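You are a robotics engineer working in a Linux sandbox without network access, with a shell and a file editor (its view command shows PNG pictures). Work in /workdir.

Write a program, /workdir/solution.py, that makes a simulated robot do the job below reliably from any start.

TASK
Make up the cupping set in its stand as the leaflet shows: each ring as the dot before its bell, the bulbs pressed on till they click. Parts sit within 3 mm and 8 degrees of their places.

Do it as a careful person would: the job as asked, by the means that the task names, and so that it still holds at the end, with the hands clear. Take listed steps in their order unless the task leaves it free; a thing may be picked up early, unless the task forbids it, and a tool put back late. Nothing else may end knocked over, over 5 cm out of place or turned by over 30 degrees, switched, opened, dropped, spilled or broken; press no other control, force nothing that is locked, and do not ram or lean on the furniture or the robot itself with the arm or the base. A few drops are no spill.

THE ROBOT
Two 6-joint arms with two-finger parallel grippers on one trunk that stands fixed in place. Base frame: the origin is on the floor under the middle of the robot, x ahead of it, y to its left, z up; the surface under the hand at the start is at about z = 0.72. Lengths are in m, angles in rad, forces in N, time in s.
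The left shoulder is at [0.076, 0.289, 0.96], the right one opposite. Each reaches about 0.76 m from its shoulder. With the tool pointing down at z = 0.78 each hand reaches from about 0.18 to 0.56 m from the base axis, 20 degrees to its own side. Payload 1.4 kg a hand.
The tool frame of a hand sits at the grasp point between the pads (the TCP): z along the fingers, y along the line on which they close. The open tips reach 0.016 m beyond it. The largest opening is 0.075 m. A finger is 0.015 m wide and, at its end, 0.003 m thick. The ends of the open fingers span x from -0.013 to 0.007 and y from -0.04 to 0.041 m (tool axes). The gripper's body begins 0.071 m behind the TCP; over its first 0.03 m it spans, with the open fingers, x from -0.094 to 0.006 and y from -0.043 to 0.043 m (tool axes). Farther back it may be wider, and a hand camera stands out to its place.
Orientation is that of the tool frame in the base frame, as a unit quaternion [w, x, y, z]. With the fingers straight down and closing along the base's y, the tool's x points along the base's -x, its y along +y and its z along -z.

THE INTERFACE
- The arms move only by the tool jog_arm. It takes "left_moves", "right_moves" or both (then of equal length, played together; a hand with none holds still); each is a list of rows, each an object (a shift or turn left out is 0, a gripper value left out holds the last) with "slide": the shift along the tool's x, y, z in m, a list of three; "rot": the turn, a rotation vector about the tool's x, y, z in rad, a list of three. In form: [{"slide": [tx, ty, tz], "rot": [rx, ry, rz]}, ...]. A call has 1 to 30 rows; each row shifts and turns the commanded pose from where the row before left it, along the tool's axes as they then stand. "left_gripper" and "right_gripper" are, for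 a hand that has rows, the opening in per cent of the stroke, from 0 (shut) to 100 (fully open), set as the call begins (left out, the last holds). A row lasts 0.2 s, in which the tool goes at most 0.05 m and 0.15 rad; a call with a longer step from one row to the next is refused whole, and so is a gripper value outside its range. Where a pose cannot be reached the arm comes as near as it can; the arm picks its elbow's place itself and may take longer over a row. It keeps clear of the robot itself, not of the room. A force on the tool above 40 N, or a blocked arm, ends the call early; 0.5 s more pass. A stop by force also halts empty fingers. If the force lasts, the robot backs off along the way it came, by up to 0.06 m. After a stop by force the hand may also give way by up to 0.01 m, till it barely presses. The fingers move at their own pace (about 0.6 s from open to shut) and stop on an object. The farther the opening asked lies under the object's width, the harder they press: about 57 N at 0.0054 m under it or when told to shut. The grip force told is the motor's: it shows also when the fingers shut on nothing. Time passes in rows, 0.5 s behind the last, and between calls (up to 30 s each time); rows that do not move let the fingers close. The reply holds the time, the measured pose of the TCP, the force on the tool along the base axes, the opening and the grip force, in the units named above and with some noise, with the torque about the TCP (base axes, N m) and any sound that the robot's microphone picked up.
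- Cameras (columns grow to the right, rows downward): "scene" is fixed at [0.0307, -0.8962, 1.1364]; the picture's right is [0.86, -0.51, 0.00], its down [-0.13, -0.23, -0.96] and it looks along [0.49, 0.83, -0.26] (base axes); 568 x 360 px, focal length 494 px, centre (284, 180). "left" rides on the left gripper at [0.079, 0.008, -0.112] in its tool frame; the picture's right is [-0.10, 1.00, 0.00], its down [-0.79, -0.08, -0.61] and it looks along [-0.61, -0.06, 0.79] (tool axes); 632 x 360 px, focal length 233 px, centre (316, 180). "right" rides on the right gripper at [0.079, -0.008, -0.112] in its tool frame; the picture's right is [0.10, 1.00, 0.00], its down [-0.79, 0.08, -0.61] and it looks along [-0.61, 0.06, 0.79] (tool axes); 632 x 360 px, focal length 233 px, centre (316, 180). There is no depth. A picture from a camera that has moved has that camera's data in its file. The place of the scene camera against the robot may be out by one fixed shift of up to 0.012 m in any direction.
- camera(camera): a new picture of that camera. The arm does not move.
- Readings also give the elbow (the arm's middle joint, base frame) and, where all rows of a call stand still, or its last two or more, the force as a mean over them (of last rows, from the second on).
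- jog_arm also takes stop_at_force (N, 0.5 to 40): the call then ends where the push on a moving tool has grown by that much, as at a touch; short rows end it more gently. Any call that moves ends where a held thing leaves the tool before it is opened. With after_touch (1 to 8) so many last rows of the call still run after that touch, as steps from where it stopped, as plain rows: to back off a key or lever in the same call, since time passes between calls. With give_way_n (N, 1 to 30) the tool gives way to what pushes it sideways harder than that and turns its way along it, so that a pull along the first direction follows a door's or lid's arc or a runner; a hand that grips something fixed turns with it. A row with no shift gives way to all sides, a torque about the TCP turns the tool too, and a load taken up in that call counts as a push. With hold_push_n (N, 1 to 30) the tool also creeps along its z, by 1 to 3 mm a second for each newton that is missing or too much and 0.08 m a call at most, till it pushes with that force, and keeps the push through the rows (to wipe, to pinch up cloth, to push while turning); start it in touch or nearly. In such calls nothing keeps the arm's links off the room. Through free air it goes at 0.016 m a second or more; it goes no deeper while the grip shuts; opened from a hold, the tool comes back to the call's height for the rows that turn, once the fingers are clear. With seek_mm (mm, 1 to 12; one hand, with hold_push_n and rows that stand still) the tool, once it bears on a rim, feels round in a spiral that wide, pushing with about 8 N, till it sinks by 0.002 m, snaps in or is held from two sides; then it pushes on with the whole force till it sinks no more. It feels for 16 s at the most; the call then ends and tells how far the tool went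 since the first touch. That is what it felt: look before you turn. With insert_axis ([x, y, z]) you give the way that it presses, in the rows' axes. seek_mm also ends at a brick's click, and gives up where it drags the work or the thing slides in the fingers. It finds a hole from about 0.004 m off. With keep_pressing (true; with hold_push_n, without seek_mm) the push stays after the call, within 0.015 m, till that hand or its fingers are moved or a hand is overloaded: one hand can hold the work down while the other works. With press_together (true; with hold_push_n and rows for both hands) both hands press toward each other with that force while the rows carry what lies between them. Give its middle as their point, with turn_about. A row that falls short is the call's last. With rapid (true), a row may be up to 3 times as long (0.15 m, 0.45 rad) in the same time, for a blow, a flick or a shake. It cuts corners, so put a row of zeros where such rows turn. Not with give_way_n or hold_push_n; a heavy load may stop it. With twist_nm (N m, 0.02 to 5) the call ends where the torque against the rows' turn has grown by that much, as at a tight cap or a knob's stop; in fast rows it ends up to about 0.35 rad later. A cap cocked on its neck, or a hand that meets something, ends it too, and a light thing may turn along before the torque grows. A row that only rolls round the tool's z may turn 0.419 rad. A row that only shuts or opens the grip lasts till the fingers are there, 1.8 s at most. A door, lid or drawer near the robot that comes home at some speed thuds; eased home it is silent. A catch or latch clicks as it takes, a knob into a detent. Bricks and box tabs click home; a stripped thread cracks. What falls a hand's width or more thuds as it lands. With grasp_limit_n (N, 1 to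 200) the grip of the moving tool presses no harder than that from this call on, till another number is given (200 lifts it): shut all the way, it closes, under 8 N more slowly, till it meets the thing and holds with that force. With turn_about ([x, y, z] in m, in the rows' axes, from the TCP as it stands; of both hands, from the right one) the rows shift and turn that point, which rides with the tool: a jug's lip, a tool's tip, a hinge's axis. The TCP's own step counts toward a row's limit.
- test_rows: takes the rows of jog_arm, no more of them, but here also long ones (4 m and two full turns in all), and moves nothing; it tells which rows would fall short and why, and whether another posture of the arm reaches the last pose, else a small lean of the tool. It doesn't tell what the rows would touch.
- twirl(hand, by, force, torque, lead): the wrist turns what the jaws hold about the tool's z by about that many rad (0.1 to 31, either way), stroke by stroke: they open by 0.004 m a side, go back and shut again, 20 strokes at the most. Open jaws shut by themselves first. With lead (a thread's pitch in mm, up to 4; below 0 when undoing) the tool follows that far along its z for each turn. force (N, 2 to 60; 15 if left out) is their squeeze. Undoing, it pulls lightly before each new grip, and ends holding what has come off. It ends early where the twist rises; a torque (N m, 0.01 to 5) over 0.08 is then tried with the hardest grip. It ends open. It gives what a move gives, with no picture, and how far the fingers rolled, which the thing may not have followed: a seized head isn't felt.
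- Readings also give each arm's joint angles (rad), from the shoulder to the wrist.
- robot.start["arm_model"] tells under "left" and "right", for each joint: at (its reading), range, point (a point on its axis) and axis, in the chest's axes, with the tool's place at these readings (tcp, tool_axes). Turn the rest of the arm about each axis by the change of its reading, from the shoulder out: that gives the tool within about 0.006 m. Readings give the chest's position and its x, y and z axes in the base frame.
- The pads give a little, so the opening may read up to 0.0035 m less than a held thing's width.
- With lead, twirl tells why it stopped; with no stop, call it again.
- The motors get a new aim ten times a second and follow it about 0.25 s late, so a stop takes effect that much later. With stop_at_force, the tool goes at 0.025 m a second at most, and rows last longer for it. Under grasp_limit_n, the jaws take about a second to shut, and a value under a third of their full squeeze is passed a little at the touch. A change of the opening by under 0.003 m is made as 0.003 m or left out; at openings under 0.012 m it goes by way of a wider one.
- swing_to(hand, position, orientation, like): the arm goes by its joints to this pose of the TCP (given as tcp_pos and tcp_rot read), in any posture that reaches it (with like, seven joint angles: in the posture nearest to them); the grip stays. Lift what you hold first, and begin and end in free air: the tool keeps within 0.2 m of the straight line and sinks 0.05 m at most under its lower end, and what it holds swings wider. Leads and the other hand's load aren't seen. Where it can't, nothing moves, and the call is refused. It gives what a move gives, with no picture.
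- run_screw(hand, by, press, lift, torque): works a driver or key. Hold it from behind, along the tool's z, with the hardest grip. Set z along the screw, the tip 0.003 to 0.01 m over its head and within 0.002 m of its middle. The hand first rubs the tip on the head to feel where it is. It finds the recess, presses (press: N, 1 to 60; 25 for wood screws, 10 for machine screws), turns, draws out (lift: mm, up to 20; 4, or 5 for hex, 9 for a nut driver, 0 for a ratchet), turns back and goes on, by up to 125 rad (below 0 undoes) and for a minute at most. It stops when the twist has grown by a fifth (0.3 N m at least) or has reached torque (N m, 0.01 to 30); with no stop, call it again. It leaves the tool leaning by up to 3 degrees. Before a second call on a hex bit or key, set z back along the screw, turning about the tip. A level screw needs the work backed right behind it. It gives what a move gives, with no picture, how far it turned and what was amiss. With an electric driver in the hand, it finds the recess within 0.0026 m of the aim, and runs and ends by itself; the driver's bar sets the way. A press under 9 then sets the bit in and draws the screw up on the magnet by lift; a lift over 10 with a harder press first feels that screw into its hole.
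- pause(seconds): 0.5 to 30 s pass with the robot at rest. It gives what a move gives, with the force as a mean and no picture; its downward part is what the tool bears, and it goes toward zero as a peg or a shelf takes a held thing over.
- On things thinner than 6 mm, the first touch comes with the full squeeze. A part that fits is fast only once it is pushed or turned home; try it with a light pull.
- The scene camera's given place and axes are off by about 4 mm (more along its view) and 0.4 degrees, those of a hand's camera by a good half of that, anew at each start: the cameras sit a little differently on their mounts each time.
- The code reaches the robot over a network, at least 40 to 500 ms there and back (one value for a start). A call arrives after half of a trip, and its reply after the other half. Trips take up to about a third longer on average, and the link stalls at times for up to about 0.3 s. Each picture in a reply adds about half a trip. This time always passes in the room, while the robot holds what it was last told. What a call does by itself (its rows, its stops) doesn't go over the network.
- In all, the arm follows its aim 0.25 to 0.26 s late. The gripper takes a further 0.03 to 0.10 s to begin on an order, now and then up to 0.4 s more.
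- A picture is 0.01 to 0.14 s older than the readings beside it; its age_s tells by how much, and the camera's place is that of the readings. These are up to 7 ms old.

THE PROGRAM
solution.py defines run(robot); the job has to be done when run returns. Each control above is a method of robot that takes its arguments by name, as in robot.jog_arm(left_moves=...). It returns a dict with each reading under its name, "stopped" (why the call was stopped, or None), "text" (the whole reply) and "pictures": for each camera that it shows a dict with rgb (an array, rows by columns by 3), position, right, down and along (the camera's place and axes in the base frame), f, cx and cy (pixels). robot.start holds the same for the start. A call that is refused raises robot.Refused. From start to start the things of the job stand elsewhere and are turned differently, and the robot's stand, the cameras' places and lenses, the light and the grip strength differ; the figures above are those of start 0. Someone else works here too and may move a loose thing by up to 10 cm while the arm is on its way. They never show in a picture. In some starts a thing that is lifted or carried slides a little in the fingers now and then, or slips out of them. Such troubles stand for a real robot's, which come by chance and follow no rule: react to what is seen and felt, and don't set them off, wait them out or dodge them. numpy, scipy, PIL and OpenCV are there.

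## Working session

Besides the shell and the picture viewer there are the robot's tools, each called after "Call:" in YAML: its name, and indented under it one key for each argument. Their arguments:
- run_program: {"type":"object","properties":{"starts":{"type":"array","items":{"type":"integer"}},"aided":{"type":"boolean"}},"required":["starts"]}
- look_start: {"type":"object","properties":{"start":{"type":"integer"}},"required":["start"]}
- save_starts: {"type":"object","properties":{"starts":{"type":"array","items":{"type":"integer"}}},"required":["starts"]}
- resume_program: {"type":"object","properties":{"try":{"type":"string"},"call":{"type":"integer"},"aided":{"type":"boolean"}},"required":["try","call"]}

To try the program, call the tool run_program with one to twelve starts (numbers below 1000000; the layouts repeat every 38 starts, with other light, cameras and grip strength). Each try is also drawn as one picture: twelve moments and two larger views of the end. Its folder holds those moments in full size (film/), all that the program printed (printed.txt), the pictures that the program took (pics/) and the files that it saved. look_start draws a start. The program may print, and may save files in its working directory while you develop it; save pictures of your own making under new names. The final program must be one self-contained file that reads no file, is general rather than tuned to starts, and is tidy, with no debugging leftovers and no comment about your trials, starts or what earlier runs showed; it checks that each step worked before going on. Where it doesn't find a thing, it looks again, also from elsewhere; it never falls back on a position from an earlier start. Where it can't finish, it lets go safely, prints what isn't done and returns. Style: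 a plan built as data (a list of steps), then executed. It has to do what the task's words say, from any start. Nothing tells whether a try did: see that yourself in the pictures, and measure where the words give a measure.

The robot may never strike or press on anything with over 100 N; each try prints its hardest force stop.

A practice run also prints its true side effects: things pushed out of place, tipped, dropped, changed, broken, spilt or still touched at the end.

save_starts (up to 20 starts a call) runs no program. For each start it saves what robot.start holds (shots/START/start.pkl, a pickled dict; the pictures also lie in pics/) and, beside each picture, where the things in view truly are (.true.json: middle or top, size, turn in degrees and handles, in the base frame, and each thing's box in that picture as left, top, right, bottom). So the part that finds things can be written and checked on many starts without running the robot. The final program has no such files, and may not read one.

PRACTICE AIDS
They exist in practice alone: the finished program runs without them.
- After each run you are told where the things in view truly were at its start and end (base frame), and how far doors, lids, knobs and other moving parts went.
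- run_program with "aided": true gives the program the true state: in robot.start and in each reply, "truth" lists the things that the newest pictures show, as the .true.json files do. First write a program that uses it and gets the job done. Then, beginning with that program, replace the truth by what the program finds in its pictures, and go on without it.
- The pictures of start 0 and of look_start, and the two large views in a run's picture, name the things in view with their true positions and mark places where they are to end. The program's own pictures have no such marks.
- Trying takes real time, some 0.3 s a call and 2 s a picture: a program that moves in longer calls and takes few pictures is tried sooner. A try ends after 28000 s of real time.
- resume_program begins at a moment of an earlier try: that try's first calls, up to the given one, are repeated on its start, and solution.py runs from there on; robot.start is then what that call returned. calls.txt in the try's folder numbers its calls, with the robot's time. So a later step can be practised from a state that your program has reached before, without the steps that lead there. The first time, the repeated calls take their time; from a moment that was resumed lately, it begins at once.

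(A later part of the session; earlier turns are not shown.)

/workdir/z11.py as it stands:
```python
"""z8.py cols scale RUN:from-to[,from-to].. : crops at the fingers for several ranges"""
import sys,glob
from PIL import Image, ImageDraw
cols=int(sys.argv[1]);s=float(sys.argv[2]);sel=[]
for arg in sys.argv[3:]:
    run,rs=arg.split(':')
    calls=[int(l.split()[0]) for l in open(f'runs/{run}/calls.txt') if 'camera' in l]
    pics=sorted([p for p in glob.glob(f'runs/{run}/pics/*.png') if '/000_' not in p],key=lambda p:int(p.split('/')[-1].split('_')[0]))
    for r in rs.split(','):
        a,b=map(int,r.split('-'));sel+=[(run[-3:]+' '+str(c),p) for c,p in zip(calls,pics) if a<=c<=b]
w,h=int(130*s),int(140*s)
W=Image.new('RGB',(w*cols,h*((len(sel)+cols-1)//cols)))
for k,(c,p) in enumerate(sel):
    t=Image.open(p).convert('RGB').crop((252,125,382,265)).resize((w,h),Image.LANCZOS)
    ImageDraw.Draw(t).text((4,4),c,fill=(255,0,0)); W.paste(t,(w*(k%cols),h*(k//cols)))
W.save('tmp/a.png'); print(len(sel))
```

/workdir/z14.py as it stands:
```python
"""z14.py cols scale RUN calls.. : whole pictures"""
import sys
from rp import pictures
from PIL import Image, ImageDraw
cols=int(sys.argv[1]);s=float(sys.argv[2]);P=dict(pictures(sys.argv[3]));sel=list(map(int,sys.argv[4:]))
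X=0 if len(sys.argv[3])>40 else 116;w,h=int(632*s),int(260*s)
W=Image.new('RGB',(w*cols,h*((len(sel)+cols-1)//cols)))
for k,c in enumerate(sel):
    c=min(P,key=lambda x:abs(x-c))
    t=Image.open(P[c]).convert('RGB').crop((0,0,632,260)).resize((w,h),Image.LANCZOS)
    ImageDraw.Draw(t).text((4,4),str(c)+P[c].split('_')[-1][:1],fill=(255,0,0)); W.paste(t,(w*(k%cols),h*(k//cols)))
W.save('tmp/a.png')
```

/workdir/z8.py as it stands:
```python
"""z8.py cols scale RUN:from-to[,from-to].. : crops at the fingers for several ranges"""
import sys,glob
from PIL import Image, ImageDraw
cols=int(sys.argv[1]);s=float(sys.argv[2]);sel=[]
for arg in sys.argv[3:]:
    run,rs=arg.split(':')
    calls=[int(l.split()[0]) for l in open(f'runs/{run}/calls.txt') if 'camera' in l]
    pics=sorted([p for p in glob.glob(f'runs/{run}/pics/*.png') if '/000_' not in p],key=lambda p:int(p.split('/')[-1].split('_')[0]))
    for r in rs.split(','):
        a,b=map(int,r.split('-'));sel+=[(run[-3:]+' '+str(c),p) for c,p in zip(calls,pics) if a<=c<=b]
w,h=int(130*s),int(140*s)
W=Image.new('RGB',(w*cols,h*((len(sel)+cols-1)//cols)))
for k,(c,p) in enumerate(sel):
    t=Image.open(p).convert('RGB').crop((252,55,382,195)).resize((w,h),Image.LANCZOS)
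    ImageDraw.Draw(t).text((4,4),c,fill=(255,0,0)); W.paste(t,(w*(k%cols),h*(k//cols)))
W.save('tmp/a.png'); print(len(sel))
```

View /workdir/tmp/a.png

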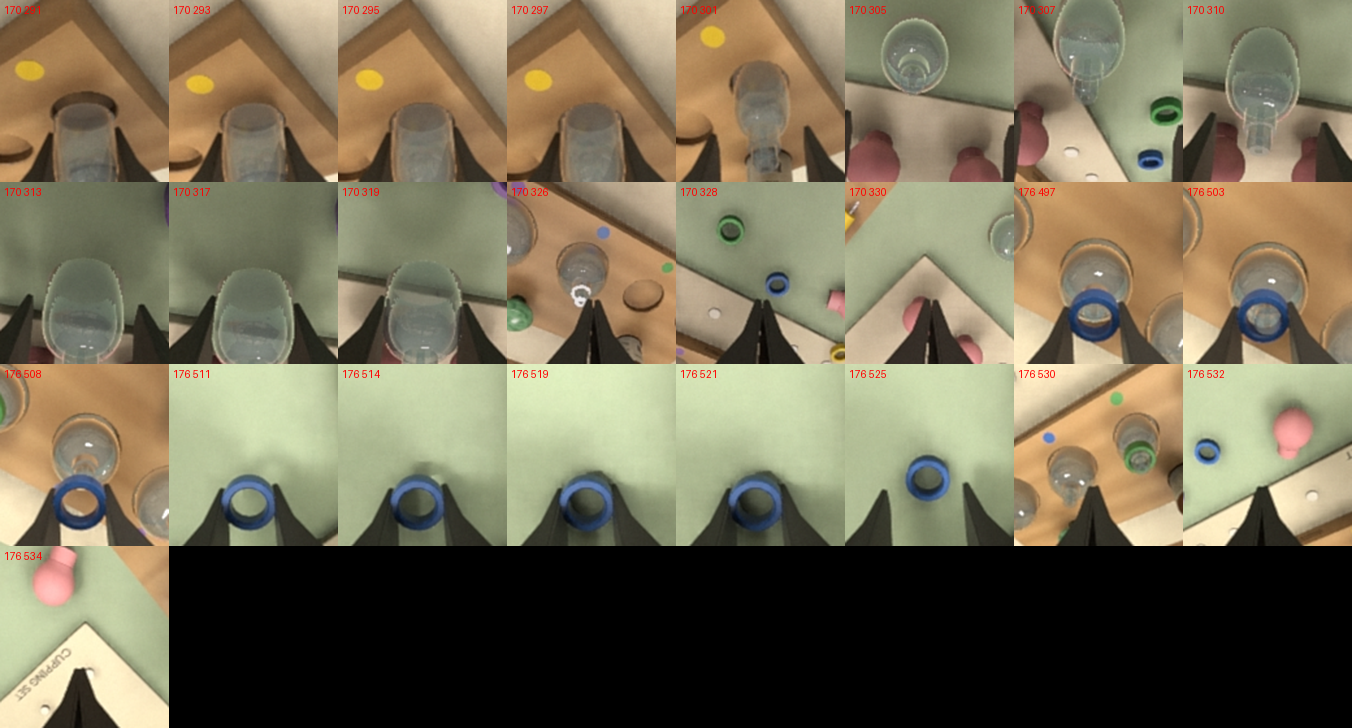

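```bash
cd /workdir; python z11.py 7 1.5 043_start172:600-651 && cp tmp/a.png tmp/b.png; python z14.py 2 1.05 043_start170 330 332 349 352 
```

```text
17
```

View /workdir/tmp/b.png

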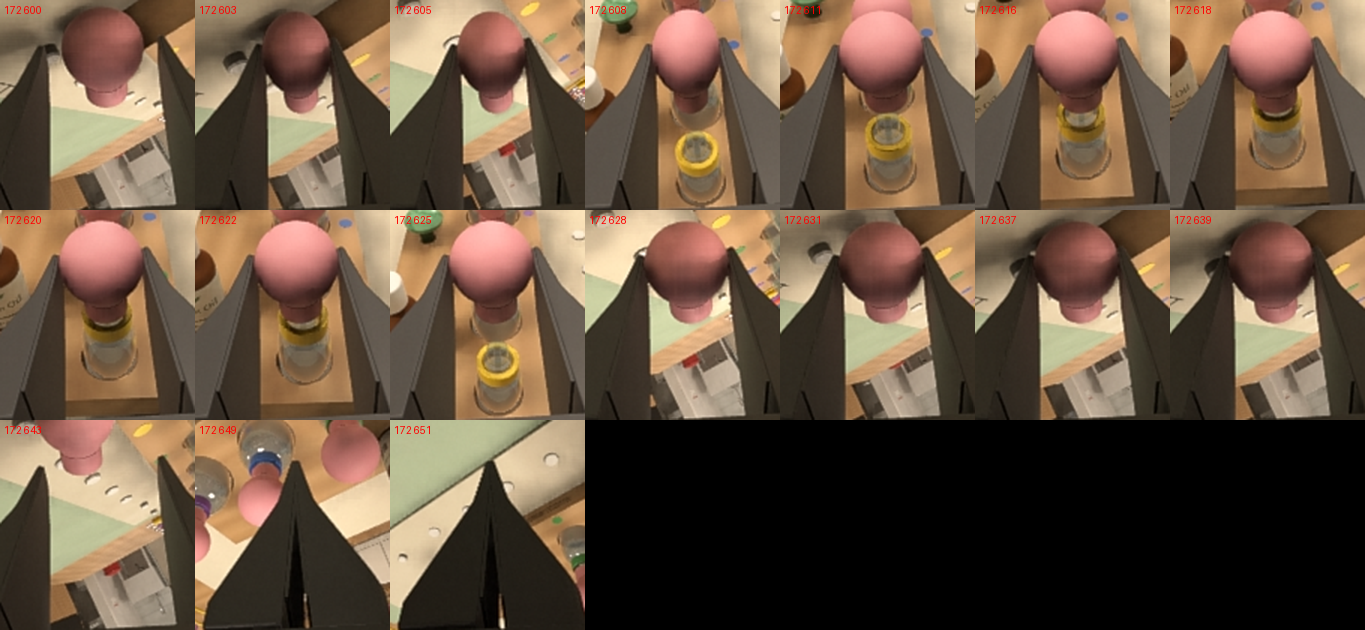

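View /workdir/tmp/a.png

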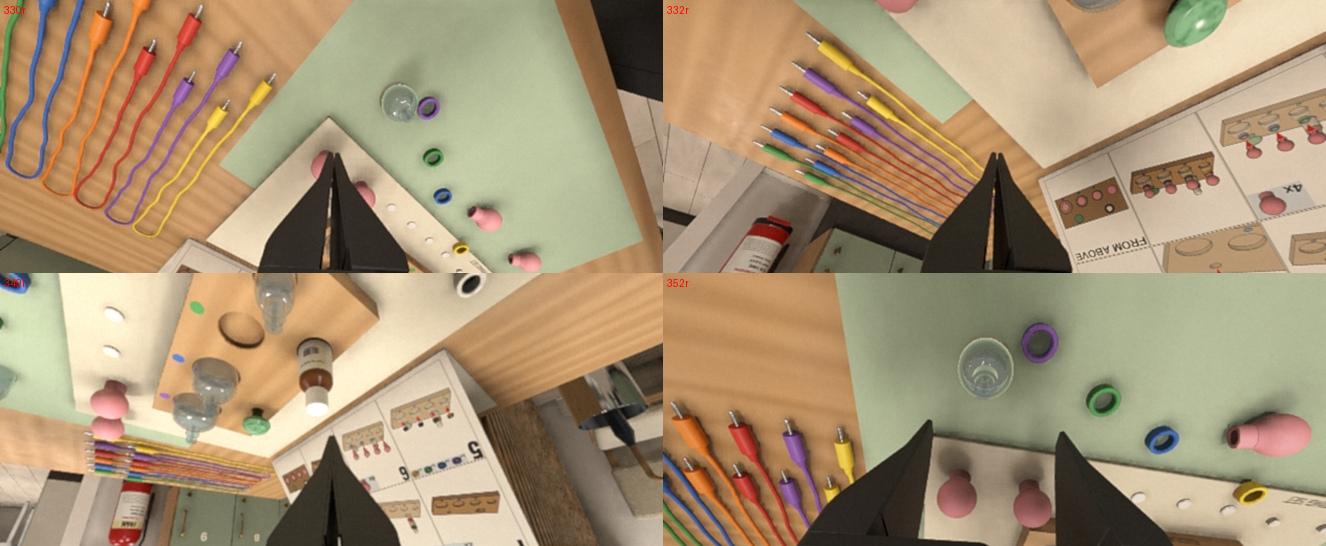

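```bash
cd /workdir; cmp solution.py runs/043_start177/solution.py && echo "identical to the tried file"; grep -nE "^(import|from) " solution.py; echo ---; grep -nEi "open\(|truth|pickle|\.save|imwrite|debug|TODO|trial|earlier run|start [0-9]|time\.sleep" solution.py; echo ---; grep -n "print(" solution.py; echo ---; python -m py_compile solution.py && echo compiles; sed -n 1,25p solution.py; echo ...; tail -95 solution.py
```

```text
identical to the tried file
7:import contextlib
8:import copy
9:import functools
10:import itertools
11:from dataclasses import dataclass
13:import cv2
14:import numpy as np
15:from scipy.optimize import linear_sum_assignment
16:from scipy.spatial.transform import Rotation
---
1013:    """Moves one arm, and learns from pictures of the stand how its readings differ from the truth."""
---
2138:            print("setback:", setback)
2154:        print("can't go on:", setback)
2159:            print("not done:", step.action, step.name)
2161:        print("not done: any part of the cupping set")
---
compiles
"""Makes up the cupping set in its stand: oil bottle, mushroom, bells, rings and bulbs, as the leaflet shows.

The hands' cameras find the stand and the parts. Every picture that shows the stand also tells where the hand truly is.
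The job is written down as a list of steps (make_plan) and then worked through (execute). Each step is checked by touch
and by sight, and after a setback the robot looks at everything anew.
"""
import contextlib
import copy
import functools
import itertools
from dataclasses import dataclass

import cv2
import numpy as np
from scipy.optimize import linear_sum_assignment
from scipy.spatial.transform import Rotation

# ---------------------------------------------------------------- poses

UP = np.array([0.0, 0.0, 1.0])
DOWN = np.diag([-1.0, 1.0, -1.0])  # tool axes with the fingers straight down
DEG = np.pi / 180


def turn(axis, angle):
...
                 Step(5, "put", f"a bulb on the {bell.name}", BULB, top),
                 Step(6, "press", f"the bulb on the {bell.name} till it clicks", BULB, top)]
    return sorted(plan, key=lambda step: step.stage)


def early_move(world, arms, steps):
    """A move to make first, if a part behind the stand will be hard to get at once others stand in their holes."""
    pairs = [(part, step.place) for step in steps if step.place.hole
             for part in world.but().parts if part.shape is step.shape and not part.place]
    for part, place in pairs:
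        if part.shape is not steps[0].shape and part.middle()[0] > STAND[0]:
            ahead = [BOTTLE] if part.shape is MUSHROOM else [BOTTLE, MUSHROOM] + BELLS
            others = [(p, at) for p, at in pairs if p is not part and p.shape in ahead]
            later = world.but(*[p for p, _ in others])
            later.parts += [Part(p.shape, world.where(at), at) for p, at in others]
            then = transfers(later, arms, part, [place])[0].cost
            if then > AWKWARD:
                first, cost = detour(world, later, arms, part, place)
                if cost < then - .5:
                    return first
    return None


def putting_move(world, arms, steps):
    """The move that does the easiest of these steps, or makes it easier."""
    parts = [p for p in world.but().parts if not p.place and any(p.shape is step.shape for step in steps)]
    options, costs = {}, np.full((len(parts), len(steps)), 1000.0)
    for i, part in enumerate(parts):
        fitting = [k for k, step in enumerate(steps) if step.shape is part.shape]
        for k, transfer in zip(fitting, transfers(world, arms, part, [steps[k].place for k in fitting])):
            options[i, k], costs[i, k] = transfer, min(transfer.cost, 20)
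    pairs = [pair for pair in zip(*linear_sum_assignment(costs)) if pair in options]
    if not pairs:
        raise Setback(f"the {steps[0].shape.name} can't be found")
    pair = min(pairs, key=lambda pair: costs[pair])
    return options[pair] if costs[pair] < AWKWARD else easier_move(world, arms, options[pair])


def next_move(worker, left):
    """What to do next about the steps that are left, and how."""
    world, arms = worker.world, worker.arms
    steps = [step for step in left if step.stage == left[0].stage]
    if steps[0].action == "press":
        moves = [pressing_move(world, arms, step.part(world)) for step in steps]
        action, transfer = worker.press, min(moves, key=lambda t: t.cost + 2 * (t.arm is not worker.arm))
    else:
        early = early_move(world, arms, left) if steps[0].stage < 3 else None
        action, transfer = worker.move, early or putting_move(world, arms, steps)
    if not np.isfinite(transfer.cost):
        raise Setback(f"the {transfer.part.shape.name} can't be reached")
    return action, transfer


def execute(worker, plan):
    """Works through the plan. After a setback the hand is freed and everything is looked at anew."""
    world, setbacks, upset = worker.world, 0, False
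    for _ in range(MOST_MOVES):
        transfer = None
        try:
            if upset:
                worker.free_hand()
                vacant = [Part(s.shape, world.where(s.place)) for s in plan if s.action == "put" and not s.done(world)]
                worker.check_stand(worker.take_stock(vacant))
                upset = False
            left = [step for step in plan if not step.done(world)]
            if not left:
                worker.check_stand(worker.survey([(SEAT_X, .03)]))
                return
            action, transfer = next_move(worker, left)
            action(transfer)
        except TROUBLE as setback:
            print("setback:", setback)
            if transfer:
                world.mishaps.append((transfer.arm, transfer.leave if worker.held else transfer.take))
            setbacks, upset = setbacks + 1, True
            if setbacks > MOST_SETBACKS:
                break
    if upset:
        worker.free_hand()


def run(robot):
    worker, plan = Worker(robot), []
    try:
        plan = make_plan(ring_order(worker.first_look()))
        execute(worker, plan)
    except TROUBLE as setback:
        print("can't go on:", setback)
    with contextlib.suppress(Setback):
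        worker.park()
    for step in plan:
        if not step.done(worker.world):
            print("not done:", step.action, step.name)
    if not plan:
        print("not done: any part of the cupping set")
```

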